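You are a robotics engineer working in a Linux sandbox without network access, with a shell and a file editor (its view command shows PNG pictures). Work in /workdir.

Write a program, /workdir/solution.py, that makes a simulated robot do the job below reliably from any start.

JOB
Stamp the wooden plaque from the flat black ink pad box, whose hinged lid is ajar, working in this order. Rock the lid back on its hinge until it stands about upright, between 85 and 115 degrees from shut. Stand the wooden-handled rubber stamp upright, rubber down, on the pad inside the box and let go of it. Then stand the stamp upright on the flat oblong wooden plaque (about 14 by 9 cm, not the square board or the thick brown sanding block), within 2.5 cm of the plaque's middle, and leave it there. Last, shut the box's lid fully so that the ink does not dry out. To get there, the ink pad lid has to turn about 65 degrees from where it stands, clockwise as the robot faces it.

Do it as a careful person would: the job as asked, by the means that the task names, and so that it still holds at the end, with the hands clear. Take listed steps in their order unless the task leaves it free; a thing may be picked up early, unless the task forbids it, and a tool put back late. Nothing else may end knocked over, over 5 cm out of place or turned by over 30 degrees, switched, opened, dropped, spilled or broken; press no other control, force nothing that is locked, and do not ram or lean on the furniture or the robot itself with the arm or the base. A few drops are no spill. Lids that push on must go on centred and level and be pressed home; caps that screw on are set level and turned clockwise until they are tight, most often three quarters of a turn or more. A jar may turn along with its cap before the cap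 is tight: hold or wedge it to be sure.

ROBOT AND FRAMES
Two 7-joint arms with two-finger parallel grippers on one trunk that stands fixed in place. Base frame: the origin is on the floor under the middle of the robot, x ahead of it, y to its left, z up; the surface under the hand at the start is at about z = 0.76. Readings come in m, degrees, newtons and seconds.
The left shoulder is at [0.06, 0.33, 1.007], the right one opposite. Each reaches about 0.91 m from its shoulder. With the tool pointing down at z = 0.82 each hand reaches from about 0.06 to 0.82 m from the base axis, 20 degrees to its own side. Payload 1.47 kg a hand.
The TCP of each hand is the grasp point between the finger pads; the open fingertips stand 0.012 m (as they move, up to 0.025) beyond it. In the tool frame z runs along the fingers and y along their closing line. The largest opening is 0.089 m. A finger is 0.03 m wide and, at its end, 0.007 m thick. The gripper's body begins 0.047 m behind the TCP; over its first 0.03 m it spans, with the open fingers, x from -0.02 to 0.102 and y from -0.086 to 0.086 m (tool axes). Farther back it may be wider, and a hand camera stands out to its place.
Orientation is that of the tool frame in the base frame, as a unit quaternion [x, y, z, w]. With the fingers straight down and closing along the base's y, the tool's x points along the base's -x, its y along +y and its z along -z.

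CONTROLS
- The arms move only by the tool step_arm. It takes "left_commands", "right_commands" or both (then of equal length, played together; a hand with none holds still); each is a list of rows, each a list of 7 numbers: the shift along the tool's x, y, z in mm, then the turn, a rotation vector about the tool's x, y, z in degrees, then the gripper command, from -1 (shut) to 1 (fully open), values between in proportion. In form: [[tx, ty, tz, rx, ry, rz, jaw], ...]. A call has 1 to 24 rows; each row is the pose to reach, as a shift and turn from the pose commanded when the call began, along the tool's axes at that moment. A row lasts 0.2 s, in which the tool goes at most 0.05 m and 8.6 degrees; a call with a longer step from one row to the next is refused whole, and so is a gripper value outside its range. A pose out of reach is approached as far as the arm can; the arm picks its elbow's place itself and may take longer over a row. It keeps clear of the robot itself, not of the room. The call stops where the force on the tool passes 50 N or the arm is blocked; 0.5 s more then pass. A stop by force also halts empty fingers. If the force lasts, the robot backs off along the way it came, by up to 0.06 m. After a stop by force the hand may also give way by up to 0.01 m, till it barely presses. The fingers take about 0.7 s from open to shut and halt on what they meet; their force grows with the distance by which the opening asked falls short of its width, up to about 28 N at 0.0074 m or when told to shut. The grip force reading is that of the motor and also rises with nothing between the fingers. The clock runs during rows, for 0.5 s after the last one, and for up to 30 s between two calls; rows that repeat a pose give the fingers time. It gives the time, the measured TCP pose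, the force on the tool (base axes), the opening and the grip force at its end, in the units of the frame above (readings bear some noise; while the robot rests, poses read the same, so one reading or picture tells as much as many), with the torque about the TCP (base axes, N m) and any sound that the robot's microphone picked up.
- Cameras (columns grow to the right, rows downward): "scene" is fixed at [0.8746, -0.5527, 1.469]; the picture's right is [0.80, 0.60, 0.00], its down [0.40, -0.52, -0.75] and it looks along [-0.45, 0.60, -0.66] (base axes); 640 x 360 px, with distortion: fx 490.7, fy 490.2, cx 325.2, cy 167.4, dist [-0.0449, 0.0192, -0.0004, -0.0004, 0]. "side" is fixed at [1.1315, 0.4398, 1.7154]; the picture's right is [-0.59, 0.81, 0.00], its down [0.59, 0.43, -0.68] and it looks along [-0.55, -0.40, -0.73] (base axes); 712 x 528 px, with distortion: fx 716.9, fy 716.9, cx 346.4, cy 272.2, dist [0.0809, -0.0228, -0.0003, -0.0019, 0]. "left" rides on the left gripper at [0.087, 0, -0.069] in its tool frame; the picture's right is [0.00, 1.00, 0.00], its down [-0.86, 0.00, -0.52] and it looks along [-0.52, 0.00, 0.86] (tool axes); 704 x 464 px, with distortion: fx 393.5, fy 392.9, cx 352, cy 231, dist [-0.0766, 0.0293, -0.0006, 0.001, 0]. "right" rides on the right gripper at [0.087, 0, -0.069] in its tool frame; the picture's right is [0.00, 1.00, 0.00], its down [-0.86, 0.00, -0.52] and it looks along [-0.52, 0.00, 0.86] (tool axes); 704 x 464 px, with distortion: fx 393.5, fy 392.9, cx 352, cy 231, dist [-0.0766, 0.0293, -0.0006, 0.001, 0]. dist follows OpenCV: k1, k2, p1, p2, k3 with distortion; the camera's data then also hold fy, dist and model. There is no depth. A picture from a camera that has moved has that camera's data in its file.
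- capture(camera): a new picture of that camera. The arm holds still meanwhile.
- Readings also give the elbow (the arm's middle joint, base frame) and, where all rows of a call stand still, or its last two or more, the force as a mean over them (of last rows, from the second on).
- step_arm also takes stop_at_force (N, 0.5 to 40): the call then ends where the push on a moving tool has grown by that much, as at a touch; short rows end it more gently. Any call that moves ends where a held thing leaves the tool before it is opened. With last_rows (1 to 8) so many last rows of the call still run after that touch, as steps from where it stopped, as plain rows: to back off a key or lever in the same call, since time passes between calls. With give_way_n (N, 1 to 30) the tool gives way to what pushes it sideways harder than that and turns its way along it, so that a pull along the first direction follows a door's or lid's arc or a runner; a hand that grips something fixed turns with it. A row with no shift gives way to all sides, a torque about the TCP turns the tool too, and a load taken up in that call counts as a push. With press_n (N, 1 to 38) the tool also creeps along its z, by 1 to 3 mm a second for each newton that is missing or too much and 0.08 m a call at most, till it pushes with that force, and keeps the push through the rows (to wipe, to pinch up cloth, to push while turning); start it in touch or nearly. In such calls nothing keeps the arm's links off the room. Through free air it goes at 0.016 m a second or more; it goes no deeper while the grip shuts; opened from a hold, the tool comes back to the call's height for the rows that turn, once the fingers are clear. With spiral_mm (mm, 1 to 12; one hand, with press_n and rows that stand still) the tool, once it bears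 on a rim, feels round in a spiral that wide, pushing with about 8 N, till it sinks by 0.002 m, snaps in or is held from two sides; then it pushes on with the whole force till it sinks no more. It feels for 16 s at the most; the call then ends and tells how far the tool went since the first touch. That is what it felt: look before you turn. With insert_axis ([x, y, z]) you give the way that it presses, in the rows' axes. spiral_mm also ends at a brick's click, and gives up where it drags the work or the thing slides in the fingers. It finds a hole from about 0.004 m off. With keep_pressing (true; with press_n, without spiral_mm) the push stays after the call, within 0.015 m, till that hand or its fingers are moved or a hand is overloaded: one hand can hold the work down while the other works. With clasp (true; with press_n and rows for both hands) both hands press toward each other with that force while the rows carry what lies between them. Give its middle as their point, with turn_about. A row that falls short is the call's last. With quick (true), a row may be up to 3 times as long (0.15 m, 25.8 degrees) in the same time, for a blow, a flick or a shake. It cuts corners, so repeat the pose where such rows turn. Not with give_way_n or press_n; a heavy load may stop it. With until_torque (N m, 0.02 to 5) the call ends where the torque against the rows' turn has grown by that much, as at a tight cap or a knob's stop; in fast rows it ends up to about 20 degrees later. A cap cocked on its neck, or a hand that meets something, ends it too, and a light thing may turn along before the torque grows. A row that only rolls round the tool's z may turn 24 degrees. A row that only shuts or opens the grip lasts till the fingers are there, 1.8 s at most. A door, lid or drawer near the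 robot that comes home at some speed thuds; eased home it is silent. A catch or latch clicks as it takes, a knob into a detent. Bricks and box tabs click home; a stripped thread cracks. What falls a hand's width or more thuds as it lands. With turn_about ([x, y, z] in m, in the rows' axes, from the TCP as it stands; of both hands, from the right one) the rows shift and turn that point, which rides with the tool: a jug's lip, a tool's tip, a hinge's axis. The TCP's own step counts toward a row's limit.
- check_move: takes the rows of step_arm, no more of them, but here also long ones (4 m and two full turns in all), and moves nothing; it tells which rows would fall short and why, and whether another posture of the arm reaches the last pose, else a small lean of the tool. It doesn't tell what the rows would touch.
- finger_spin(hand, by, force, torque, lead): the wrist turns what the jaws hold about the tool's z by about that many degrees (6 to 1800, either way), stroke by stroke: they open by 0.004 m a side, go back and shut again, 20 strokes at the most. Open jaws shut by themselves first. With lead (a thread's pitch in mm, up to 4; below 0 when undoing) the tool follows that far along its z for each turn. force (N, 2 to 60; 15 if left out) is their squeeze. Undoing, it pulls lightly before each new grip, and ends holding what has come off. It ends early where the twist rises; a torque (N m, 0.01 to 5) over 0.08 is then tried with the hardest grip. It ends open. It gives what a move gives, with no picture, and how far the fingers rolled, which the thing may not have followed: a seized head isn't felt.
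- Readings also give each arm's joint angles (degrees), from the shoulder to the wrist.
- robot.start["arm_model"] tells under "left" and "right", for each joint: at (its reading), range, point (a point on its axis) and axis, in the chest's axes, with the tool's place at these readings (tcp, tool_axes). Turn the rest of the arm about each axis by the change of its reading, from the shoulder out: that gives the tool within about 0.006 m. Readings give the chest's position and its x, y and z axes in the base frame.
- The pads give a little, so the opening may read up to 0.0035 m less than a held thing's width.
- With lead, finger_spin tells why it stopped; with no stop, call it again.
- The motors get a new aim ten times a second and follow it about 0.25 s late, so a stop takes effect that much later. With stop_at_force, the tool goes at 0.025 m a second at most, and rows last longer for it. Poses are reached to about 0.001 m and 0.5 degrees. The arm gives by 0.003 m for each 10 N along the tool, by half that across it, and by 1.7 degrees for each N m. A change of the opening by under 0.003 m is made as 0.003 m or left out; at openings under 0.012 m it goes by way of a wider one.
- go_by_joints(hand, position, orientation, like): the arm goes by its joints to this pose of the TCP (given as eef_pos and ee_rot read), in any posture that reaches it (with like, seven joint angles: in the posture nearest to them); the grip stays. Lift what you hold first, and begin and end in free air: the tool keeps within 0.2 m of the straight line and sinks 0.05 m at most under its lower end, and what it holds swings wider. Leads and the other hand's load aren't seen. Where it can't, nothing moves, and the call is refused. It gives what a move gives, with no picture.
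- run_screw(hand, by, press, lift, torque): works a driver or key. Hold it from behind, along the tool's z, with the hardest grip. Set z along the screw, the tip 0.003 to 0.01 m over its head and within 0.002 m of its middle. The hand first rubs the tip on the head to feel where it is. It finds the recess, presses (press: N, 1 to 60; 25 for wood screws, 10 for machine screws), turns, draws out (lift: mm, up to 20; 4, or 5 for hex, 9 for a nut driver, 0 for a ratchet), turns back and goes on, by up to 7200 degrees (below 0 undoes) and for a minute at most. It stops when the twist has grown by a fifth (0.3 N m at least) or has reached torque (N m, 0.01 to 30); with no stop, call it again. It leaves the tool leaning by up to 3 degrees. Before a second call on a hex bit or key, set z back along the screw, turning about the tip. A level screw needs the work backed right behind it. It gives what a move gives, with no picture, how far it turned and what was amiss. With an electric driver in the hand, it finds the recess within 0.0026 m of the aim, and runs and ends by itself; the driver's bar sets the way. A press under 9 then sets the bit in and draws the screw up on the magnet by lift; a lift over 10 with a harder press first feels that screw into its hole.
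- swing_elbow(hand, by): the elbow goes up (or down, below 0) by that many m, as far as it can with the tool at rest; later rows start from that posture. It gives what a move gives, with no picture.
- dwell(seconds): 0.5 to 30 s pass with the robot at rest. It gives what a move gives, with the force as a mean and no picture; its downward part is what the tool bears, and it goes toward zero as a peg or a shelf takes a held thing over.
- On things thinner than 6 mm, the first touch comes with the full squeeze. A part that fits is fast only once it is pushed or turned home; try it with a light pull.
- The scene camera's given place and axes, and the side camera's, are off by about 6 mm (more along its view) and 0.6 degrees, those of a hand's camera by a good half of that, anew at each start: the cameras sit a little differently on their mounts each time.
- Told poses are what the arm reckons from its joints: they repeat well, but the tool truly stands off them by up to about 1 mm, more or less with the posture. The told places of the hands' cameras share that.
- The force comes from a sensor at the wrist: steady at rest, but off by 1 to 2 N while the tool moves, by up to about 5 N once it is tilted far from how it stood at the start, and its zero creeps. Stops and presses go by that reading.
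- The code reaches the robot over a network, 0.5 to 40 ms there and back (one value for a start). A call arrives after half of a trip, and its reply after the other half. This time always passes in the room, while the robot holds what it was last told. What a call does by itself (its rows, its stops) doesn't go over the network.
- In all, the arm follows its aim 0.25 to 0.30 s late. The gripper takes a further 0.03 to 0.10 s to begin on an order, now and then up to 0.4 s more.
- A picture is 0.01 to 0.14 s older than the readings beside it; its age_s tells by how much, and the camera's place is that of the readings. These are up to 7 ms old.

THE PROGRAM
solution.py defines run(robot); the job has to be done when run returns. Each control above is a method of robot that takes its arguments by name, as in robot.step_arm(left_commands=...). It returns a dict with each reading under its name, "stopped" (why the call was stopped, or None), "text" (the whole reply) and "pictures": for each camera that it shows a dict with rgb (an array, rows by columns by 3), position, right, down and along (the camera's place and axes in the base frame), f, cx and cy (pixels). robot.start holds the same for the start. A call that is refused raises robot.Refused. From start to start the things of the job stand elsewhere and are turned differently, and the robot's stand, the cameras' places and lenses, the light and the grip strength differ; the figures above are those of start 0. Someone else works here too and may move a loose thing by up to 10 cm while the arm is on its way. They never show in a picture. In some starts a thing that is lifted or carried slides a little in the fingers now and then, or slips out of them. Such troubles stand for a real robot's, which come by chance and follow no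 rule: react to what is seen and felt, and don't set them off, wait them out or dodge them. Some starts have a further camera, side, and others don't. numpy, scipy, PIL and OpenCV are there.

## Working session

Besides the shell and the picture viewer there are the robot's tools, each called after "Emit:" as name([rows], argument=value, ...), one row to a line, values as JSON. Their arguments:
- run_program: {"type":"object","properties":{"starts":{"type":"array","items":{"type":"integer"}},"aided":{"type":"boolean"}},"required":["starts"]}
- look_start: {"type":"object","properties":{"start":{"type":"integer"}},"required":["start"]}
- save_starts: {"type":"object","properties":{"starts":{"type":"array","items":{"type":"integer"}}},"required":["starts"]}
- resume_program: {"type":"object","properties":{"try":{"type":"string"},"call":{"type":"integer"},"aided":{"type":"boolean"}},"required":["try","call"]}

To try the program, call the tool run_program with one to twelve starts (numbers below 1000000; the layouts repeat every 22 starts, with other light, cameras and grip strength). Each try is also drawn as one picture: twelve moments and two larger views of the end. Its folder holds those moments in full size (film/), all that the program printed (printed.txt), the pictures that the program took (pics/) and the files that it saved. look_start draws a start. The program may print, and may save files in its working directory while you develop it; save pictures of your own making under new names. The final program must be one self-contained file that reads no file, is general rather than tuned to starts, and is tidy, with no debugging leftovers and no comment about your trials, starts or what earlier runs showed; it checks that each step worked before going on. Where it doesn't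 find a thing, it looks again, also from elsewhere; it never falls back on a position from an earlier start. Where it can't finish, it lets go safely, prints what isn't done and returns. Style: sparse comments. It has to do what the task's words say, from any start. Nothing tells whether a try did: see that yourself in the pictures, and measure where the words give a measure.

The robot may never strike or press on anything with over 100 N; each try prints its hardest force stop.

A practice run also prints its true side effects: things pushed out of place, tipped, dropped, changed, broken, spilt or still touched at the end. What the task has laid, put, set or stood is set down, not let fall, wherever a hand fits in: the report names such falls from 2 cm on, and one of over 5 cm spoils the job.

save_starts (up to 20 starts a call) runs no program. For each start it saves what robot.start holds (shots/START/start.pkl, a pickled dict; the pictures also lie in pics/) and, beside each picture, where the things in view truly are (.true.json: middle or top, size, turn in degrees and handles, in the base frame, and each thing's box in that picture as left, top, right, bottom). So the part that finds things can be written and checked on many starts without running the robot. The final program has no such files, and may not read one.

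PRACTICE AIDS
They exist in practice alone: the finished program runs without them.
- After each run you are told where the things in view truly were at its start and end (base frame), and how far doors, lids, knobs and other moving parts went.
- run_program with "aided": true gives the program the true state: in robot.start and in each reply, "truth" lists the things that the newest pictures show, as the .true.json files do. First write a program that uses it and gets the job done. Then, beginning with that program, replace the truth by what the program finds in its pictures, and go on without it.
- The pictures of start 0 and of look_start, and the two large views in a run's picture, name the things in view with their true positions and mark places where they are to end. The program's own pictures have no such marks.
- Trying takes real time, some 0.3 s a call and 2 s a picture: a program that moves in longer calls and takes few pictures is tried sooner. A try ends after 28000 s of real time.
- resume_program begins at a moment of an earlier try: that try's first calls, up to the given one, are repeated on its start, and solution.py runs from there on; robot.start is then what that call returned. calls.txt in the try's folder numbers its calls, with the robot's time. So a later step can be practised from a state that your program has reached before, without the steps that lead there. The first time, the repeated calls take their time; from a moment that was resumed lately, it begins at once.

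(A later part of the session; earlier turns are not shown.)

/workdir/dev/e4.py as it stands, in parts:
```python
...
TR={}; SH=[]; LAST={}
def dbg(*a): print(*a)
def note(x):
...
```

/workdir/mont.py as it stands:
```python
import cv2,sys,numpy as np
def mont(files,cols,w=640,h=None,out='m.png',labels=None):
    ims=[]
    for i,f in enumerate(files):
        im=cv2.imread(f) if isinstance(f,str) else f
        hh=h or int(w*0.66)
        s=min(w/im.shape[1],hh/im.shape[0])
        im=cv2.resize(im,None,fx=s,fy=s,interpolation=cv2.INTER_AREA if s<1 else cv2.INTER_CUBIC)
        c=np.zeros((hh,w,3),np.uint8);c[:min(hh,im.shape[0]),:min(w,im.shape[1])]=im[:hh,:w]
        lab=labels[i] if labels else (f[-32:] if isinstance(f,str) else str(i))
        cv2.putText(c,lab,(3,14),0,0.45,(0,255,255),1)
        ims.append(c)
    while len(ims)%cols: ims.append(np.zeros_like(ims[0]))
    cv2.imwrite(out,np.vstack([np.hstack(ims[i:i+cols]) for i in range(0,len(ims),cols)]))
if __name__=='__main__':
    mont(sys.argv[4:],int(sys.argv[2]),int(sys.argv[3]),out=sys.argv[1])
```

```bash
cd /workdir; cat runs/006_start4/printed.txt | cut -c1-220
```

```text
   at left [0.5302 0.2399 1.1203] [15.2, -15.3, -2.2, 114.3, -5.4, 61.4, 14.4] 11.0
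   at right [ 0.5296 -0.2403  1.12  ] [39.2, -16.8, -22.6, 114.1, -13.4, 62.5, 20.5] -11.0
   at right [ 0.4408 -0.5502  1.0312] [25.0, -12.4, -50.2, 114.5, -9.9, 73.7, 8.4] 0.0
   at left [ 0.733  -0.0783  0.9322] [25.3, 46.9, 6.4, 67.3, 11.4, 34.9, 22.5] 28.0
   at left [0.4415 0.5496 1.0315] [-8.0, -8.3, -20.3, 114.8, -3.2, 72.7, 2.6] -0.0
   at right [ 0.7958 -0.1005  0.8894] [32.5, 61.2, -21.9, 46.2, -4.9, 59.1, -31.2] 33.0
lid cost 6.07643773955817 [ 0.3937 -0.2557 -0.8829] [ 0.5446  0.8387 -0.    ]
   MOVED ink pad [0.779, -0.151, 0.767] 147.0 [0.776, -0.158, 0.767] 147.0
lid 40.3 right [ 0.7514 -0.1719  0.8514] [-0.4  0.   0. ] 0.0 lid 94.1 [0.776, -0.158, 0.767] 147.0 stamp [0.625, 0.194, 0.794] 0 -90.0
up 42.4 right [ 0.7589 -0.1595  0.9302] [-0.5 -0.1 -0.2] 0.0 lid 94.1 [0.776, -0.158, 0.767] 147.0 stamp [0.625, 0.194, 0.794] 0 -90.0
   at right [ 0.4399 -0.5484  1.0312] [28.0, -13.3, -52.5, 114.5, -11.1, 74.2, 9.5] 0.0
   at left [ 0.7316 -0.0818  0.9521] [25.5, 46.3, 6.3, 65.0, 11.2, 38.0, 22.7] 28.0
   at left [0.5743 0.206  0.9325] [13.8, 0.5, -0.2, 131.0, -0.6, 25.5, 0.5] -0.0
   at left [0.4408 0.5502 1.0288] [-7.9, -8.2, -20.9, 115.1, -2.7, 72.4, 2.1] -0.0
   at right [0.6235 0.1942 0.8898] [54.9, 54.0, -12.5, 58.4, -16.3, 49.3, 58.0] -51.0
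transfer cost 1.4231559360620216 [ 0.5    0.    -0.866] [ 0.2723  0.4193 -0.866 ] [[0.62, 0.19, 0.85], [0.78, -0.16, 0.85]]
grip 68.8 right [0.6237 0.1939 0.8194] [-0.5 -0.3  0. ] 0.0265 lid 94.1 [0.776, -0.158, 0.767] 147.0 stamp [0.625, 0.194, 0.794] 0 -90.0
lifted 70.3 right [0.6232 0.1944 0.8519] [-0.6 -0.3 -0.6] 0.0265 lid 94.1 [0.776, -0.158, 0.767] 147.0 stamp [0.624, 0.194, 0.826] 0 -90.0
carried 74.9 right [ 0.7758 -0.1591  0.8502] [-0.2 -0.1 -0.3] 0.0265 lid 94.1 [0.776, -0.158, 0.767] 147.0 stamp [0.777, -0.158, 0.825] 0 -33.0
   stopped stopped in row 15 (right hand): the force on the tool changed by as much as was asked; the commanded pose now lies on the row's line, as far along as  [ 0.7756 -0.1594  0.8334] [-0.4 -0.1  0. ]
down 79.1 right [ 0.7756 -0.1594  0.8334] [-0.4 -0.1  0. ] 0.0265 lid 94.1 [0.776, -0.158, 0.767] 147.0 stamp [0.776, -0.159, 0.808] 0 -33.0
left it 82.4 right [ 0.7755 -0.1595  0.9028] [-0.6 -0.2 -0.5] 0.0559 lid 94.1 [0.776, -0.158, 0.767] 147.0 stamp [0.776, -0.158, 0.808] 0 -33.0
   at right [ 0.4417 -0.5516  1.0295] [-44.2, -7.6, 13.1, 114.8, 2.1, 72.4, -2.1] 0.0
   at left [0.7527 0.0393 0.9322] [18.9, 43.1, 5.9, 68.9, -5.4, 45.2, 2.9] 0.0
   at left [0.4417 0.5514 1.0307] [-9.3, -8.0, -19.4, 114.7, -2.9, 72.5, 2.1] -0.0
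   at right [ 0.7767 -0.1604  0.9023] [-16.1, 50.0, 37.6, 72.8, -6.8, 44.2, -47.4] 51.0
transfer cost 2.1079250876963362 [ 0.2723  0.4193 -0.866 ] [ 0.433  0.25  -0.866] [[0.78, -0.16, 0.85], [0.8, 0.02, 0.85]]
grip 106.5 right [ 0.7748 -0.1593  0.8332] [-0.7 -0.2 -0.1] 0.0265 lid 94.1 [0.775, -0.157, 0.767] 147.0 stamp [0.776, -0.158, 0.808] 0 -33.0
lifted 107.7 right [ 0.7747 -0.1586  0.8507] [-0.8 -0.2 -0.8] 0.0265 lid 94.1 [0.775, -0.157, 0.767] 147.0 stamp [0.776, -0.157, 0.826] 1 -33.0
carried 110.2 right [0.7994 0.019  0.8522] [-0.7  0.  -0.6] 0.0265 lid 94.1 [0.775, -0.157, 0.767] 147.0 stamp [0.801, 0.02, 0.827] 0 -60.0
   stopped stopped in row 15 (right hand): the force on the tool changed by as much as was asked; the commanded pose now lies on the row's line, as far along as  [0.7991 0.0191 0.8333] [-0.4 -0.1  0.2]
down 114.5 right [0.7991 0.0191 0.8333] [-0.4 -0.1  0.2] 0.0265 lid 94.1 [0.775, -0.157, 0.767] 147.0 stamp [0.801, 0.02, 0.808] 0 -60.0
left it 117.8 right [0.7987 0.0192 0.9036] [-0.7  0.  -0.1] 0.0559 lid 94.1 [0.775, -0.157, 0.767] 147.0 stamp [0.801, 0.02, 0.808] 0 -60.0
   at right [ 0.6826 -0.0013  0.8996] [65.5, 40.4, -45.4, 109.2, -24.9, -10.3, 56.6] -33.0
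   at right [ 0.7332 -0.2221  0.9223] [-15.8, 43.7, 34.7, 71.1, -16.2, 63.1, -41.3] 50.0
lid cost 1.6131676392316194 [ 0.1132  0.1744 -0.9781] [0.5327 0.8203 0.2079]
lid 141.4 right [ 0.7761 -0.1551  0.8069] [-0.7 -0.3 -0.5] 0.0 lid 3.3 [0.775, -0.157, 0.767] 147.0 stamp [0.801, 0.02, 0.808] 0 -60.0
   heard thud
   stopped stopped in row 9 (right hand): the force on the tool changed by as much as was asked; the commanded pose now lies on the row's line, as far along as t [ 0.7764 -0.1554  0.8047] [-0.5 -0.3  0.3]
pressed 143.7 right [ 0.7764 -0.1554  0.8047] [-0.5 -0.3  0.3] 0.0 lid -0.0 [0.775, -0.157, 0.767] 147.0 stamp [0.801, 0.02, 0.808] 0 -60.0
up 146.1 right [ 0.7753 -0.1556  0.9294] [-0.7 -0.2 -0.3] 0.0 lid -0.0 [0.775, -0.157, 0.767] 147.0 stamp [0.801, 0.02, 0.808] 0 -60.0
   at right [ 0.6977 -0.1683  0.8993] [-10.6, 26.0, 24.5, 110.8, -34.4, 13.5, -23.8] 49.0
```

```bash
cd /workdir; python3 - <<'E'
s=open('dev/e4.py').read()
s=s.replace("def dbg(*a): print(*a)","LOG=open('log.txt','w')\n_p=print\ndef print(*a): _p(*a,file=LOG,flush=True)\ndef dbg(*a): print(*a)")
open('dev/e4.py','w').write(s)
E
cat dev/a_head.py dev/b_things.py dev/c_motion.py dev/d_plans.py dev/e4.py > solution.py; df -h . | tail -1; du -sh runs/006_start4
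```

```text
/dev/vda        252G  1.7G   80G   3% /
35M	runs/006_start4
```

Emit:
run_program(starts=[2,3,5,6,8,11,13,15], aided=true)

```text
start 2: the program ran to its end; ended at 128 s after 91 calls; force stops 0; side effects: none; picture: runs/007_start2/film.png
truly, at the start (base frame, m): ink pad lid middle [0.665, -0.317, 0.797], turned to 34.8 degrees (shut 0.0, open 180.0); rubber stamp middle [0.493, 0.058, 0.794], turned -90.0 degrees; ink pad middle [0.669, -0.324, 0.767], turned 33.0 degrees; wooden plaque top [0.7, -0.08, 0.774], turned 0.0 degrees; paint brush middle [0.45, -0.55, 0.767], turned 0.0 degrees; small wooden block middle [0.65, 0.04, 0.765], turned -12.0 degrees; stir stick middle [0.688, -0.428, 0.761], turned 14.0 degrees; index card middle [0.685, -0.506, 0.76], turned 0.0 degrees; square base board middle [0.45, -0.65, 0.766], turned 0.0 degrees; small wooden block middle [0.655, 0.145, 0.765], turned 80.0 degrees; small wooden block middle [0.688, 0.075, 0.765], turned 8.0 degrees; spring clamp middle [0.682, -0.604, 0.773], turned 21.0 degrees; wooden finial middle [0.74, 0.14, 0.785], turned 0.0 degrees; wooden plaque middle [0.7, -0.08, 0.767], turned 0.0 degrees; small wooden block middle [0.745, 0.035, 0.765], turned 30.0 degrees; lid middle [0.845, -0.27, 0.832], turned -90.0 degrees
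truly, at the end (base frame, m): ink pad lid middle [0.702, -0.238, 0.777], turned to -0.0 degrees (shut 0.0, open 180.0); rubber stamp middle [0.701, -0.081, 0.808], turned 29.0 degrees; ink pad middle [0.701, -0.237, 0.767], turned 35.0 degrees; wooden plaque top [0.7, -0.08, 0.774], turned 0.0 degrees; wooden plaque middle [0.7, -0.08, 0.767], turned 0.0 degrees; small wooden block middle [0.65, 0.04, 0.765], turned -12.0 degrees; small wooden block middle [0.688, 0.075, 0.765], turned 8.0 degrees; small wooden block middle [0.745, 0.035, 0.765], turned 30.0 degrees; adhesive tube cap middle [0.387, 0.547, 0.779], turned -9.0 degrees; small wooden block middle [0.655, 0.145, 0.765], turned 80.0 degrees; wooden slat middle [0.5, 0.519, 0.773], turned 101.0 degrees; craft adhesive tube middle [0.396, 0.609, 0.771], turned -9.0 degrees; battery candle button middle [0.826, 0.0, 0.778], slid to -0.0 (shut 0.0, open 0.003); wooden finial middle [0.74, 0.14, 0.785], turned 0.0 degrees; sanding block middle [0.848, -0.135, 0.775], turned 64.0 degrees; candle holder middle [0.649, 0.473, 0.822], turned 0.0 degrees
truly, parts that move: ink pad lid turns from 0 (shut) to 180 (open) degrees: 34.8 at the start, -0 to 34.8 on the way, -0 at the end; battery candle button slides from 0 (shut) to 3 (open) mm: -0 at the start, -0 to -0 on the way, -0 at the end

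start 3: the program ran to its end; ended at 160 s after 99 calls; force stops 0; side effects: none; picture: runs/007_start3/film.png
truly, at the start (base frame, m): ink pad lid middle [0.428, -0.21, 0.797], turned to 34.8 degrees (shut 0.0, open 180.0); rubber stamp middle [0.445, 0.204, 0.794], turned -90.0 degrees; ink pad middle [0.43, -0.202, 0.767], turned 171.0 degrees; wooden plaque top [0.65, 0.07, 0.774], turned 0.0 degrees; paint brush middle [0.4, -0.4, 0.767], turned 0.0 degrees; square base board middle [0.4, -0.5, 0.766], turned 0.0 degrees; index card middle [0.635, -0.356, 0.76], turned 0.0 degrees; spring clamp middle [0.632, -0.454, 0.773], turned 21.0 degrees; stir stick middle [0.638, -0.278, 0.761], turned 14.0 degrees; wooden plaque middle [0.65, 0.07, 0.767], turned 0.0 degrees; small wooden block middle [0.6, 0.19, 0.765], turned -12.0 degrees; small wooden block middle [0.638, 0.225, 0.765], turned 8.0 degrees; small wooden block middle [0.695, 0.185, 0.765], turned 30.0 degrees; pencil middle [0.65, -0.58, 0.764], turned 12.0 degrees; lid middle [0.795, -0.12, 0.832], turned -90.0 degrees; small wooden block middle [0.605, 0.295, 0.765], turned 80.0 degrees
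truly, at the end (base frame, m): ink pad lid middle [0.431, -0.202, 0.777], turned to -0.0 degrees (shut 0.0, open 180.0); rubber stamp middle [0.65, 0.071, 0.808], turned 0.0 degrees; ink pad middle [0.43, -0.203, 0.767], turned 171.0 degrees; wooden plaque top [0.65, 0.07, 0.774], turned 0.0 degrees; square base board middle [0.4, -0.5, 0.766], turned 0.0 degrees; paint brush middle [0.4, -0.4, 0.767], turned 0.0 degrees; stir stick middle [0.638, -0.278, 0.761], turned 14.0 degrees; spring clamp middle [0.632, -0.454, 0.773], turned 21.0 degrees; pencil middle [0.65, -0.58, 0.764], turned 12.0 degrees; index card middle [0.635, -0.356, 0.76], turned 0.0 degrees; wooden plaque middle [0.65, 0.07, 0.767], turned 0.0 degrees; small wooden block middle [0.6, 0.19, 0.765], turned -12.0 degrees; lid middle [0.795, -0.12, 0.832], turned -90.0 degrees; chalk paint jar middle [0.795, -0.12, 0.798], turned -90.0 degrees
truly, parts that move: ink pad lid turns from 0 (shut) to 180 (open) degrees: 34.8 at the start, -0 to 99.1 on the way, -0 at the end; battery candle button slides from 0 (shut) to 3 (open) mm: -0 at the start, -0 to -0 on the way, -0 at the end

start 5: the program ran to its end; ended at 158 s after 105 calls; force stops 0; side effects: none; picture: runs/007_start5/film.png
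truly, at the start (base frame, m): ink pad lid middle [0.635, -0.007, 0.797], turned to 34.8 degrees (shut 0.0, open 180.0); rubber stamp middle [0.645, 0.174, 0.794], turned -90.0 degrees; ink pad middle [0.627, -0.008, 0.767], turned -86.0 degrees; wooden plaque top [0.8, -0.03, 0.774], turned 0.0 degrees; paint brush middle [0.55, -0.5, 0.767], turned 0.0 degrees; small wooden block middle [0.755, 0.195, 0.765], turned 80.0 degrees; small wooden block middle [0.75, 0.09, 0.765], turned -12.0 degrees; small wooden block middle [0.788, 0.125, 0.765], turned 8.0 degrees; stir stick middle [0.788, -0.378, 0.761], turned 14.0 degrees; adhesive tube cap middle [0.487, 0.597, 0.779], turned -9.0 degrees; wooden slat middle [0.6, 0.569, 0.773], turned 101.0 degrees; wooden finial middle [0.84, 0.19, 0.785], turned 0.0 degrees; square base board middle [0.55, -0.6, 0.766], turned 0.0 degrees
truly, at the end (base frame, m): ink pad lid middle [0.627, -0.009, 0.777], turned to -0.0 degrees (shut 0.0, open 180.0); rubber stamp middle [0.8, -0.03, 0.808], turned -60.0 degrees; ink pad middle [0.628, -0.008, 0.767], turned -86.0 degrees; wooden plaque top [0.8, -0.03, 0.774], turned 0.0 degrees; wooden plaque middle [0.8, -0.03, 0.767], turned 0.0 degrees; small wooden block middle [0.75, 0.09, 0.765], turned -12.0 degrees; square base board middle [0.55, -0.6, 0.766], turned 0.0 degrees; paint brush middle [0.55, -0.5, 0.767], turned 0.0 degrees; small wooden block middle [0.788, 0.125, 0.765], turned 8.0 degrees; small wooden block middle [0.845, 0.085, 0.765], turned 30.0 degrees; small wooden block middle [0.755, 0.195, 0.765], turned 80.0 degrees; wooden finial middle [0.84, 0.19, 0.785], turned 0.0 degrees; sanding block middle [0.948, -0.085, 0.775], turned 64.0 degrees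; lid middle [0.945, -0.22, 0.832], turned -90.0 degrees; stir stick middle [0.788, -0.378, 0.761], turned 14.0 degrees; chalk paint jar middle [0.945, -0.22, 0.798], turned -90.0 degrees
truly, parts that move: ink pad lid turns from 0 (shut) to 180 (open) degrees: 34.8 at the start, -0 to 99.2 on the way, -0 at the end; battery candle button slides from 0 (shut) to 3 (open) mm: -0 at the start, -0 to -0 on the way, -0 at the end

start 6: the program ran to its end; ended at 154 s after 98 calls; force stops 0; side effects: none; picture: runs/007_start6/film.png
truly, at the start (base frame, m): ink pad lid middle [0.563, -0.398, 0.797], turned to 34.8 degrees (shut 0.0, open 180.0); rubber stamp middle [0.629, 0.152, 0.794], turned -90.0 degrees; ink pad middle [0.559, -0.391, 0.767], turned -150.0 degrees; wooden plaque top [0.75, -0.03, 0.774], turned 0.0 degrees; paint brush middle [0.5, -0.5, 0.767], turned 0.0 degrees; square base board middle [0.5, -0.6, 0.766], turned 0.0 degrees; small wooden block middle [0.7, 0.09, 0.765], turned -12.0 degrees; wooden plaque middle [0.75, -0.03, 0.767], turned 0.0 degrees; small wooden block middle [0.738, 0.125, 0.765], turned 8.0 degrees; small wooden block middle [0.705, 0.195, 0.765], turned 80.0 degrees; small wooden block middle [0.795, 0.085, 0.765], turned 30.0 degrees; spring clamp middle [0.732, -0.554, 0.773], turned 21.0 degrees
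truly, at the end (base frame, m): ink pad lid middle [0.559, -0.39, 0.777], turned to -0.0 degrees (shut 0.0, open 180.0); rubber stamp middle [0.75, -0.029, 0.808], turned -60.0 degrees; ink pad middle [0.559, -0.391, 0.767], turned -150.0 degrees; wooden plaque top [0.75, -0.03, 0.774], turned 0.0 degrees; paint brush middle [0.5, -0.5, 0.767], turned 0.0 degrees; adhesive tube cap middle [0.437, 0.597, 0.779], turned -9.0 degrees; square base board middle [0.5, -0.6, 0.766], turned 0.0 degrees; wooden slat middle [0.55, 0.569, 0.773], turned 101.0 degrees; craft adhesive tube middle [0.446, 0.659, 0.771], turned -9.0 degrees; stir stick middle [0.738, -0.378, 0.761], turned 14.0 degrees; index card middle [0.735, -0.456, 0.76], turned 0.0 degrees; spring clamp middle [0.732, -0.554, 0.773], turned 21.0 degrees; candle holder middle [0.699, 0.523, 0.822], turned 0.0 degrees; round glass plate middle [0.701, 0.52, 0.762], turned 0.0 degrees; wooden slat middle [0.735, 0.665, 0.773], turned -5.0 degrees; pencil middle [0.75, -0.68, 0.764], turned 12.0 degrees
truly, parts that move: ink pad lid turns from 0 (shut) to 180 (open) degrees: 34.8 at the start, -0 to 98.1 on the way, -0 at the end; battery candle button slides from 0 (shut) to 3 (open) mm: -0 at the start, -0 to -0 on the way, -0 at the end

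start 8: the program ran to its end; ended at 154 s after 100 calls; force stops 0; side effects: none; picture: runs/007_start8/film.png
truly, at the start (base frame, m): ink pad lid middle [0.449, -0.04, 0.797], turned to 34.8 degrees (shut 0.0, open 180.0); rubber stamp middle [0.439, 0.091, 0.794], turned -90.0 degrees; ink pad middle [0.449, -0.032, 0.767], turned -178.0 degrees; wooden plaque top [0.7, -0.08, 0.774], turned 0.0 degrees; small wooden block middle [0.655, 0.145, 0.765], turned 80.0 degrees; wooden finial middle [0.74, 0.14, 0.785], turned 0.0 degrees; small wooden block middle [0.688, 0.075, 0.765], turned 8.0 degrees; small wooden block middle [0.65, 0.04, 0.765], turned -12.0 degrees; small wooden block middle [0.745, 0.035, 0.765], turned 30.0 degrees; candle holder middle [0.649, 0.473, 0.822], turned 0.0 degrees; wooden slat middle [0.791, 0.395, 0.773], turned 96.0 degrees; spare glue stick middle [0.865, 0.144, 0.77], turned 93.0 degrees; round glass plate middle [0.651, 0.47, 0.762], turned 0.0 degrees; spare glue stick middle [0.866, 0.131, 0.77], turned 94.0 degrees; spare glue stick middle [0.866, 0.118, 0.77], turned 94.0 degrees; glue stick tray middle [0.865, 0.125, 0.768], turned 4.0 degrees
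truly, at the end (base frame, m): ink pad lid middle [0.449, -0.031, 0.777], turned to -0.0 degrees (shut 0.0, open 180.0); rubber stamp middle [0.701, -0.08, 0.808], turned -180.0 degrees; ink pad middle [0.45, -0.033, 0.767], turned -178.0 degrees; wooden plaque top [0.7, -0.08, 0.774], turned 0.0 degrees; paint brush middle [0.45, -0.55, 0.767], turned 0.0 degrees; square base board middle [0.45, -0.65, 0.766], turned 0.0 degrees; small wooden block middle [0.65, 0.04, 0.765], turned -12.0 degrees; small wooden block middle [0.655, 0.145, 0.765], turned 80.0 degrees; small wooden block middle [0.688, 0.075, 0.765], turned 8.0 degrees; wooden plaque middle [0.7, -0.08, 0.767], turned 0.0 degrees; spring clamp middle [0.682, -0.604, 0.773], turned 21.0 degrees; index card middle [0.685, -0.506, 0.76], turned 0.0 degrees; small wooden block middle [0.745, 0.035, 0.765], turned 30.0 degrees; stir stick middle [0.688, -0.428, 0.761], turned 14.0 degrees; wooden finial middle [0.74, 0.14, 0.785], turned 0.0 degrees; pencil middle [0.7, -0.73, 0.764], turned 12.0 degrees
truly, parts that move: ink pad lid turns from 0 (shut) to 180 (open) degrees: 34.8 at the start, -0 to 99.5 on the way, -0 at the end; battery candle button slides from 0 (shut) to 3 (open) mm: -0 at the start, -0 to -0 on the way, -0 at the end

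start 11: the program ran to its end; ended at 149 s after 98 calls; force stops 0; side effects: none; picture: runs/007_start11/film.png
truly, at the start (base frame, m): ink pad lid middle [0.445, 0.094, 0.797], turned to 34.8 degrees (shut 0.0, open 180.0); rubber stamp middle [0.632, 0.174, 0.794], turned -90.0 degrees; ink pad middle [0.437, 0.097, 0.767], turned -110.0 degrees; wooden plaque top [0.75, 0.02, 0.774], turned 0.0 degrees; small wooden block middle [0.705, 0.245, 0.765], turned 80.0 degrees; wooden plaque middle [0.75, 0.02, 0.767], turned 0.0 degrees; small wooden block middle [0.7, 0.14, 0.765], turned -12.0 degrees; wooden slat middle [0.55, 0.619, 0.773], turned 101.0 degrees; adhesive tube cap middle [0.437, 0.647, 0.779], turned -9.0 degrees; small wooden block middle [0.738, 0.175, 0.765], turned 8.0 degrees; candle holder middle [0.699, 0.573, 0.822], turned 0.0 degrees; paint brush middle [0.5, -0.45, 0.767], turned 0.0 degrees; wooden finial middle [0.79, 0.24, 0.785], turned 0.0 degrees; stir stick middle [0.738, -0.328, 0.761], turned 14.0 degrees
truly, at the end (base frame, m): ink pad lid middle [0.436, 0.095, 0.777], turned to -0.0 degrees (shut 0.0, open 180.0); rubber stamp middle [0.75, 0.019, 0.808], turned -45.0 degrees; ink pad middle [0.438, 0.095, 0.767], turned -110.0 degrees; wooden plaque top [0.75, 0.02, 0.774], turned 0.0 degrees; square base board middle [0.5, -0.55, 0.766], turned 0.0 degrees; paint brush middle [0.5, -0.45, 0.767], turned 0.0 degrees; small wooden block middle [0.7, 0.14, 0.765], turned -12.0 degrees; wooden plaque middle [0.75, 0.02, 0.767], turned 0.0 degrees; small wooden block middle [0.738, 0.175, 0.765], turned 8.0 degrees; small wooden block middle [0.705, 0.245, 0.765], turned 80.0 degrees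; spring clamp middle [0.732, -0.504, 0.773], turned 21.0 degrees; small wooden block middle [0.795, 0.135, 0.765], turned 30.0 degrees; wooden finial middle [0.79, 0.24, 0.785], turned 0.0 degrees; index card middle [0.735, -0.406, 0.76], turned 0.0 degrees
truly, parts that move: ink pad lid turns from 0 (shut) to 180 (open) degrees: 34.8 at the start, -0 to 99.9 on the way, -0 at the end; battery candle button slides from 0 (shut) to 3 (open) mm: -0 at the start, -0 to -0 on the way, -0 at the end

start 13: the program ran to its end; ended at 164 s after 102 calls; force stops 0; side effects: none; picture: runs/007_start13/film.png
truly, at the start (base frame, m): ink pad lid middle [0.484, -0.396, 0.797], turned to 34.8 degrees (shut 0.0, open 180.0); rubber stamp middle [0.569, 0.114, 0.794], turned -90.0 degrees; ink pad middle [0.477, -0.399, 0.767], turned -66.0 degrees; wooden plaque top [0.7, -0.08, 0.774], turned 0.0 degrees; paint brush middle [0.45, -0.55, 0.767], turned 0.0 degrees; square base board middle [0.45, -0.65, 0.766], turned 0.0 degrees; small wooden block middle [0.65, 0.04, 0.765], turned -12.0 degrees; wooden plaque middle [0.7, -0.08, 0.767], turned 0.0 degrees; small wooden block middle [0.688, 0.075, 0.765], turned 8.0 degrees; small wooden block middle [0.655, 0.145, 0.765], turned 80.0 degrees; small wooden block middle [0.745, 0.035, 0.765], turned 30.0 degrees; spring clamp middle [0.682, -0.604, 0.773], turned 21.0 degrees; wooden finial middle [0.74, 0.14, 0.785], turned 0.0 degrees; index card middle [0.685, -0.506, 0.76], turned 0.0 degrees
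truly, at the end (base frame, m): ink pad lid middle [0.478, -0.4, 0.777], turned to -0.0 degrees (shut 0.0, open 180.0); rubber stamp middle [0.7, -0.081, 0.808], turned -30.0 degrees; ink pad middle [0.479, -0.399, 0.767], turned -66.0 degrees; wooden plaque top [0.7, -0.08, 0.774], turned 0.0 degrees; paint brush middle [0.45, -0.55, 0.767], turned 0.0 degrees; stir stick middle [0.688, -0.428, 0.761], turned 14.0 degrees; adhesive tube cap middle [0.387, 0.547, 0.779], turned -9.0 degrees; index card middle [0.685, -0.506, 0.76], turned 0.0 degrees; wooden slat middle [0.5, 0.519, 0.773], turned 101.0 degrees; craft adhesive tube middle [0.396, 0.609, 0.771], turned -9.0 degrees; square base board middle [0.45, -0.65, 0.766], turned 0.0 degrees; spring clamp middle [0.682, -0.604, 0.773], turned 21.0 degrees; candle holder middle [0.649, 0.473, 0.822], turned 0.0 degrees; round glass plate middle [0.651, 0.47, 0.762], turned 0.0 degrees; wooden slat middle [0.671, 0.637, 0.773], turned -5.0 degrees; wooden slat middle [0.685, 0.615, 0.773], turned -5.0 degrees
truly, parts that move: ink pad lid turns from 0 (shut) to 180 (open) degrees: 34.8 at the start, -0 to 98.4 on the way, -0 at the end; battery candle button slides from 0 (shut) to 3 (open) mm: -0 at the start, -0 to -0 on the way, -0 at the end

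start 15: the program ran to its end; ended at 139 s after 104 calls; force stops 0; side effects: none; picture: runs/007_start15/film.png
truly, at the start (base frame, m): ink pad lid middle [0.509, 0.092, 0.797], turned to 34.8 degrees (shut 0.0, open 180.0); rubber stamp middle [0.663, 0.17, 0.794], turned -90.0 degrees; ink pad middle [0.517, 0.089, 0.767], turned 74.0 degrees; wooden plaque top [0.8, 0.02, 0.774], turned 0.0 degrees; wooden plaque middle [0.8, 0.02, 0.767], turned 0.0 degrees
truly, at the end (base frame, m): ink pad lid middle [0.515, 0.09, 0.777], turned to -0.0 degrees (shut 0.0, open 180.0); rubber stamp middle [0.797, 0.016, 0.808], turned -150.0 degrees; ink pad middle [0.514, 0.091, 0.767], turned 74.0 degrees; wooden plaque top [0.8, 0.02, 0.774], turned 0.0 degrees; small wooden block middle [0.75, 0.14, 0.765], turned -12.0 degrees; square base board middle [0.55, -0.55, 0.766], turned 0.0 degrees; small wooden block middle [0.755, 0.245, 0.765], turned 80.0 degrees; paint brush middle [0.55, -0.45, 0.767], turned 0.0 degrees; small wooden block middle [0.788, 0.175, 0.765], turned 8.0 degrees; wooden plaque middle [0.8, 0.02, 0.767], turned 0.0 degrees; small wooden block middle [0.845, 0.135, 0.765], turned 30.0 degrees; wooden finial middle [0.84, 0.24, 0.785], turned 0.0 degrees; battery candle button middle [0.926, 0.1, 0.778], slid to -0.0 (shut 0.0, open 0.003); spring clamp middle [0.782, -0.504, 0.773], turned 21.0 degrees
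truly, parts that move: ink pad lid turns from 0 (shut) to 180 (open) degrees: 34.8 at the start, -0 to 97.3 on the way, -0 at the end; battery candle button slides from 0 (shut) to 3 (open) mm: -0 at the start, -0 to -0 on the way, -0 at the end
```

```bash
cd /workdir; for d in runs/00[7-9]* runs/01*; do echo $d; grep -i "moved\|lost\|giveup\|check\|refused\|by joints\|cost" $d/log.txt | cut -c1-170; done
```

```text
runs/007_start11
lid cost 0.03575221403882294 [ 0.352  -0.1281 -0.9272] [ 0.8713 -0.3171  0.3746]
transfer cost 0.09007788551808373 [ 0.2079  0.     -0.9781] [ 0.1954 -0.0711 -0.9781] [[0.63, 0.17, 0.85], [0.46, 0.21, 0.85], [0.44, 0.1, 0.85]]
transfer cost 0.7523287577769956 [ 0.4698 -0.171  -0.866 ] [ 0.3536  0.3536 -0.866 ] [[0.44, 0.1, 0.85], [0.46, 0.21, 0.85], [0.55, 0.18, 0.85], [0.75, 0.02, 0.85]]
lid cost 0.032145386253058614 [ 0.  0. -1.] [ 0.9397 -0.342   0.    ]
runs/007_start13
lid cost 1.1008804608797869 [ 0.1899  0.0846 -0.9781] [0.8936 0.3978 0.2079]
transfer cost 0.14760127875141524 [ 0.2079  0.     -0.9781] [ 0.1899  0.0846 -0.9781] [[0.57, 0.11, 0.85], [0.6, -0.48, 0.85], [0.51, -0.51, 0.85], [0.48, -0.4, 0.85]]
transfer cost 0.2506008748938331 [ 0.1899  0.0846 -0.9781] [ 0.104   0.1801 -0.9781] [[0.48, -0.4, 0.85], [0.51, -0.51, 0.85], [0.6, -0.48, 0.85], [0.7, -0.08, 0.85]]
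lid cost 0.032145386253058614 [ 0.  0. -1.] [0.9135 0.4067 0.    ]
runs/007_start15
lid cost 0.7258409948523831 [-0.1999  0.0573 -0.9781] [ 0.9403 -0.2696 -0.2079]
transfer cost 0.0702505360638186 [ 0.2079  0.     -0.9781] [ 0.1999 -0.0573 -0.9781] [[0.66, 0.17, 0.85], [0.51, 0.09, 0.85]]
transfer cost 1.1457814741828423 [ 0.4806 -0.1378 -0.866 ] [ 0.433 -0.25  -0.866] [[0.51, 0.09, 0.85], [0.8, 0.02, 0.85]]
LOST
lost 79.3 left [0.7378 0.0367 0.9299] [0.1 0.5 0. ] 0.056 lid 97.3 [0.514, 0.091, 0.767] 74.0 stamp [0.68, 0.046, 0.794] 0 -115.0
transfer cost 1.087742415335059 [ 0.4981  0.0436 -0.866 ] [ 0.433 -0.25  -0.866] [[0.68, 0.05, 0.85], [0.8, 0.02, 0.85]]
lid cost 0.032145386253058614 [ 0.  0. -1.] [ 0.9613 -0.2756  0.    ]
runs/007_start2
lid cost 1.2623219093891285 [-0.1132  0.1744 -0.9781] [ 0.5327 -0.8203 -0.2079]
   MOVED ink pad [0.669, -0.324, 0.767] 33.0 [0.701, -0.237, 0.767] 35.0
transfer cost 2.014240288678393 [ 0.5    0.    -0.866] [ 0.2868 -0.4096 -0.866 ] [[0.49, 0.06, 0.85], [0.49, 0.06, 0.91], [0.7, -0.24, 0.91], [0.7, -0.24, 0.85]]
LOST
lost 63.4 right [ 0.5327 -0.      0.9305] [-0.1 -0.3  0.1] 0.056 lid 34.0 [0.701, -0.237, 0.767] 35.0 stamp [0.545, 0.114, 0.794] 0 54.0
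transfer cost 1.8885765825348035 [ 0.4045 -0.2939 -0.866 ] [ 0.2868 -0.4096 -0.866 ] [[0.54, 0.11, 0.85], [0.54, 0.11, 0.91], [0.7, -0.24, 0.91], [0.7, -0.24, 0.85]]
transfer cost 0.09935329251994321 [ 0.0879  0.1884 -0.9781] [ 0.104   0.1801 -0.9781] [[0.7, -0.24, 0.85], [0.7, -0.08, 0.85]]
GIVEUP no way
runs/007_start3
lid cost 0.03575221403882434 [-0.0586 -0.37   -0.9272] [-0.145  -0.9158  0.3746]
transfer cost 0.3785054860008289 [ 0.2008  0.0538 -0.9781] [-0.0217  0.2068 -0.9781] [[0.44, 0.2, 0.85], [0.44, -0.11, 0.85], [0.43, -0.2, 0.85]]
transfer cost 0.045815926535897916 [-0.0325 -0.2054 -0.9781] [-0.     -0.2079 -0.9781] [[0.43, -0.2, 0.85], [0.65, 0.07, 0.85]]
lid cost 0.1732058667459026 [ 0.  0. -1.] [0.1564 0.9877 0.    ]
runs/007_start5
lid cost 0.03575221403882294 [ 0.3737  0.0261 -0.9272] [0.9249 0.0647 0.3746]
transfer cost 0.028362634015954635 [ 0.2079  0.     -0.9781] [ 0.2074  0.0145 -0.9781] [[0.64, 0.17, 0.85], [0.6, 0.1, 0.85], [0.63, -0.01, 0.85]]
transfer cost 1.0543462945980069 [ 0.4988  0.0349 -0.866 ] [ 0.433  0.25  -0.866] [[0.63, -0.01, 0.85], [0.62, -0.12, 0.85], [0.72, -0.12, 0.85], [0.8, -0.03, 0.85]]
lid cost 0.9471069015007838 [ 0.2074  0.0145 -0.9781] [0.9758 0.0682 0.2079]
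runs/007_start6
lid cost 0.03575221403882294 [ 0.1873 -0.3244 -0.9272] [ 0.4636 -0.803   0.3746]
transfer cost 0.5753480036698944 [ 0.3746  0.     -0.9272] [ 0.1873 -0.3244 -0.9272] [[0.63, 0.15, 0.85], [0.56, -0.39, 0.85]]
transfer cost 0.7009199343304519 [ 0.1873 -0.3244 -0.9272] [ 0.3244  0.1873 -0.9272] [[0.56, -0.39, 0.85], [0.75, -0.03, 0.85]]
lid cost 0.032145386253058614 [ 0.  0. -1.] [ 0.5   -0.866  0.   ]
runs/007_start8
lid cost 0.03575221403882294 [ 0.0131 -0.3744 -0.9272] [ 0.0324 -0.9266  0.3746]
transfer cost 0.32157794835100206 [ 0.2079  0.     -0.9781] [ 0.0073 -0.2078 -0.9781] [[0.44, 0.09, 0.85], [0.45, -0.03, 0.85]]
transfer cost 0.06289398612102348 [ 0.0503  0.2017 -0.9781] [ 0.0538  0.2008 -0.9781] [[0.45, -0.03, 0.85], [0.56, -0.01, 0.85], [0.7, -0.08, 0.85]]
lid cost 0.032145386253058614 [ 0.  0. -1.] [ 0.0349 -0.9994  0.    ]
runs/01*grep: runs/01*/log.txt: No such file or directory
```

```bash
cd /workdir; cut -c1-200 runs/007_start2/log.txt | sed -n 3,28p; echo; cut -c1-200 runs/007_start15/log.txt | grep -B5 -A2 LOST; head -30 runs/007_start2/calls.txt | tr '\n' ';'
```

```text
   at left [0.4406 0.5501 1.0311] [-10.8, -8.2, -18.0, 114.8, -2.6, 72.7, 2.1] -0.0
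   at right [ 0.6591 -0.4103  0.9324] [-32.4, 30.2, 17.3, 88.0, 27.0, 67.1, -53.9] 38.0
   at right [ 0.7062 -0.3807  0.8903] [-6.6, 48.6, -2.2, 57.2, 10.6, 82.2, 46.4] -51.0
lid cost 1.2623219093891285 [-0.1132  0.1744 -0.9781] [ 0.5327 -0.8203 -0.2079]
   MOVED ink pad [0.669, -0.324, 0.767] 33.0 [0.701, -0.237, 0.767] 35.0
lid 36.0 right [ 0.6524 -0.2986  0.8518] [ 0.3 -0.3  0.3] 0.0 lid 34.0 [0.701, -0.237, 0.767] 35.0 stamp [0.493, 0.058, 0.794] 0 -90.0
up 38.1 right [ 0.6602 -0.3112  0.9296] [ 0.1 -0.1 -0.3] 0.0 lid 34.0 [0.701, -0.237, 0.767] 35.0 stamp [0.493, 0.058, 0.794] 0 -90.0
   at right [ 0.7063 -0.3258  0.9518] [-23.1, 38.5, 18.8, 72.7, 23.0, 72.5, -48.7] 37.0
   at right [0.4556 0.0248 0.933 ] [5.1, 1.1, 36.8, 130.5, -1.4, 25.7, 1.1] -0.0
   at right [0.4919 0.0574 0.8891] [22.0, 17.4, 26.3, 116.8, -52.6, 37.1, 86.1] -51.0
transfer cost 2.014240288678393 [ 0.5    0.    -0.866] [ 0.2868 -0.4096 -0.866 ] [[0.49, 0.06, 0.85], [0.49, 0.06, 0.91], [0.7, -0.24, 0.91], [0.7, -0.24, 0.85]]
grip 56.9 right [0.4916 0.0584 0.8202] [-0.2  0.3  0. ] 0.0264 lid 34.0 [0.701, -0.237, 0.767] 35.0 stamp [0.493, 0.058, 0.794] 0 -90.0
lifted 58.3 right [0.4913 0.0582 0.8513] [ 0.1  0.  -0.4] 0.0264 lid 34.0 [0.701, -0.237, 0.767] 35.0 stamp [0.492, 0.058, 0.825] 1 -90.0
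carried 59.7 right [0.4917 0.0583 0.9135] [ 0.1 -0.3 -0.6] 0.0264 lid 34.0 [0.701, -0.237, 0.767] 35.0 stamp [0.493, 0.058, 0.887] 0 -90.0
   stopped stopped in row 4 (right hand): the held thing left the tool; the commanded pose is now the measured one [ 0.5332 -0.      0.9139] [-0.1 -0.2  0. ]
carried 61.0 right [ 0.5332 -0.      0.9139] [-0.1 -0.2  0. ] 0.0 lid 34.0 [0.701, -0.237, 0.767] 35.0 stamp [0.551, 0.11, 0.796] 11 54.0
LOST
lost 63.4 right [ 0.5327 -0.      0.9305] [-0.1 -0.3  0.1] 0.056 lid 34.0 [0.701, -0.237, 0.767] 35.0 stamp [0.545, 0.114, 0.794] 0 54.0
   at right [0.5443 0.1143 0.8895] [37.8, 42.4, 21.4, 75.2, -47.2, 72.0, 108.5] -85.0
transfer cost 1.8885765825348035 [ 0.4045 -0.2939 -0.866 ] [ 0.2868 -0.4096 -0.866 ] [[0.54, 0.11, 0.85], [0.54, 0.11, 0.91], [0.7, -0.24, 0.91], [0.7, -0.24, 0.85]]
grip 70.5 right [0.5437 0.115  0.8191] [-0.6 -0.4  0. ] 0.0264 lid 34.0 [0.701, -0.237, 0.767] 35.0 stamp [0.545, 0.114, 0.794] 0 54.0
lifted 72.1 right [0.5437 0.1142 0.852 ] [-0.2  0.  -0.1] 0.0264 lid 34.0 [0.701, -0.237, 0.767] 35.0 stamp [0.545, 0.113, 0.827] 0 54.0
carried 73.5 right [0.5437 0.1155 0.9124] [-0.1 -0.6 -0.3] 0.0264 lid 34.0 [0.701, -0.237, 0.767] 35.0 stamp [0.545, 0.114, 0.888] 0 54.0
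carried 78.1 right [ 0.7019 -0.2358  0.9138] [-0.1 -0.2 -0.1] 0.0264 lid 34.0 [0.701, -0.237, 0.767] 35.0 stamp [0.703, -0.237, 0.889] 1 35.0
carried 79.6 right [ 0.6991 -0.236   0.851 ] [-0.4 -0.8 -0.9] 0.0264 lid 14.5 [0.701, -0.237, 0.767] 35.0 stamp [0.7, -0.238, 0.826] 0 35.0
   heard thud

transfer cost 1.1457814741828423 [ 0.4806 -0.1378 -0.866 ] [ 0.433 -0.25  -0.866] [[0.51, 0.09, 0.85], [0.8, 0.02, 0.85]]
grip 72.4 left [0.5138 0.0904 0.8337] [0.  0.1 0.4] 0.0264 lid 97.3 [0.514, 0.091, 0.767] 74.0 stamp [0.515, 0.091, 0.808] 1 -106.0
lifted 73.5 left [0.5128 0.0906 0.8516] [ 0.2  0.4 -0.5] 0.0264 lid 97.3 [0.514, 0.091, 0.767] 74.0 stamp [0.514, 0.091, 0.826] 1 -105.0
   stopped stopped in row 12 (left hand): the held thing left the tool; the commanded pose is now the measured one [0.7382 0.0366 0.8519] [0.  0.6 0. ]
carried 76.4 left [0.7382 0.0366 0.8519] [0.  0.6 0. ] 0.0 lid 97.3 [0.514, 0.091, 0.767] 74.0 stamp [0.68, 0.046, 0.794] 0 -115.0
LOST
lost 79.3 left [0.7378 0.0367 0.9299] [0.1 0.5 0. ] 0.056 lid 97.3 [0.514, 0.091, 0.767] 74.0 stamp [0.68, 0.046, 0.794] 0 -115.0
   at left [0.6789 0.0461 0.8899] [44.5, 31.9, -20.1, 98.5, -13.4, 26.9, 45.5] 37.0
1 0.1 s check_move;2 5.4 s step_arm;3 7.2 s step_arm;4 7.2 s check_move;5 12.6 s step_arm;6 14.4 s step_arm;7 14.4 s capture;8 14.4 s capture;9 14.4 s capture;10 14.5 s capture;11 14.5 s check_move;12 17.3 s step_arm;13 17.3 s check_move;14 19.7 s step_arm;15 19.7 s capture;16 19.8 s check_move;17 24.5 s step_arm;18 24.5 s capture;19 26.3 s step_arm;20 29.9 s step_arm;21 35.2 s step_arm;22 36.0 s step_arm;23 37.0 s step_arm;24 38.1 s step_arm;25 38.2 s check_move;26 42.8 s step_arm;27 44.5 s step_arm;28 44.6 s capture;29 44.6 s capture;30 44.7 s check_move;
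```

```bash
cd /workdir; cat > shw.py <<'E'
import pickle,sys
from mont import mont
S=pickle.load(open(sys.argv[1]+'/shots.pkl','rb'))
sel=[s for s in S if s['cam'] in('left','right')] if len(sys.argv)<3 else [S[int(i)] for i in sys.argv[2:]]
mont([s['pic']['rgb'][:,:,::-1] for s in sel],4,480,out='m.png',labels=[s['tag']+' '+s['cam'] for s in sel])
E
python3 shw.py runs/007_start5
```

```text
(no output)
```

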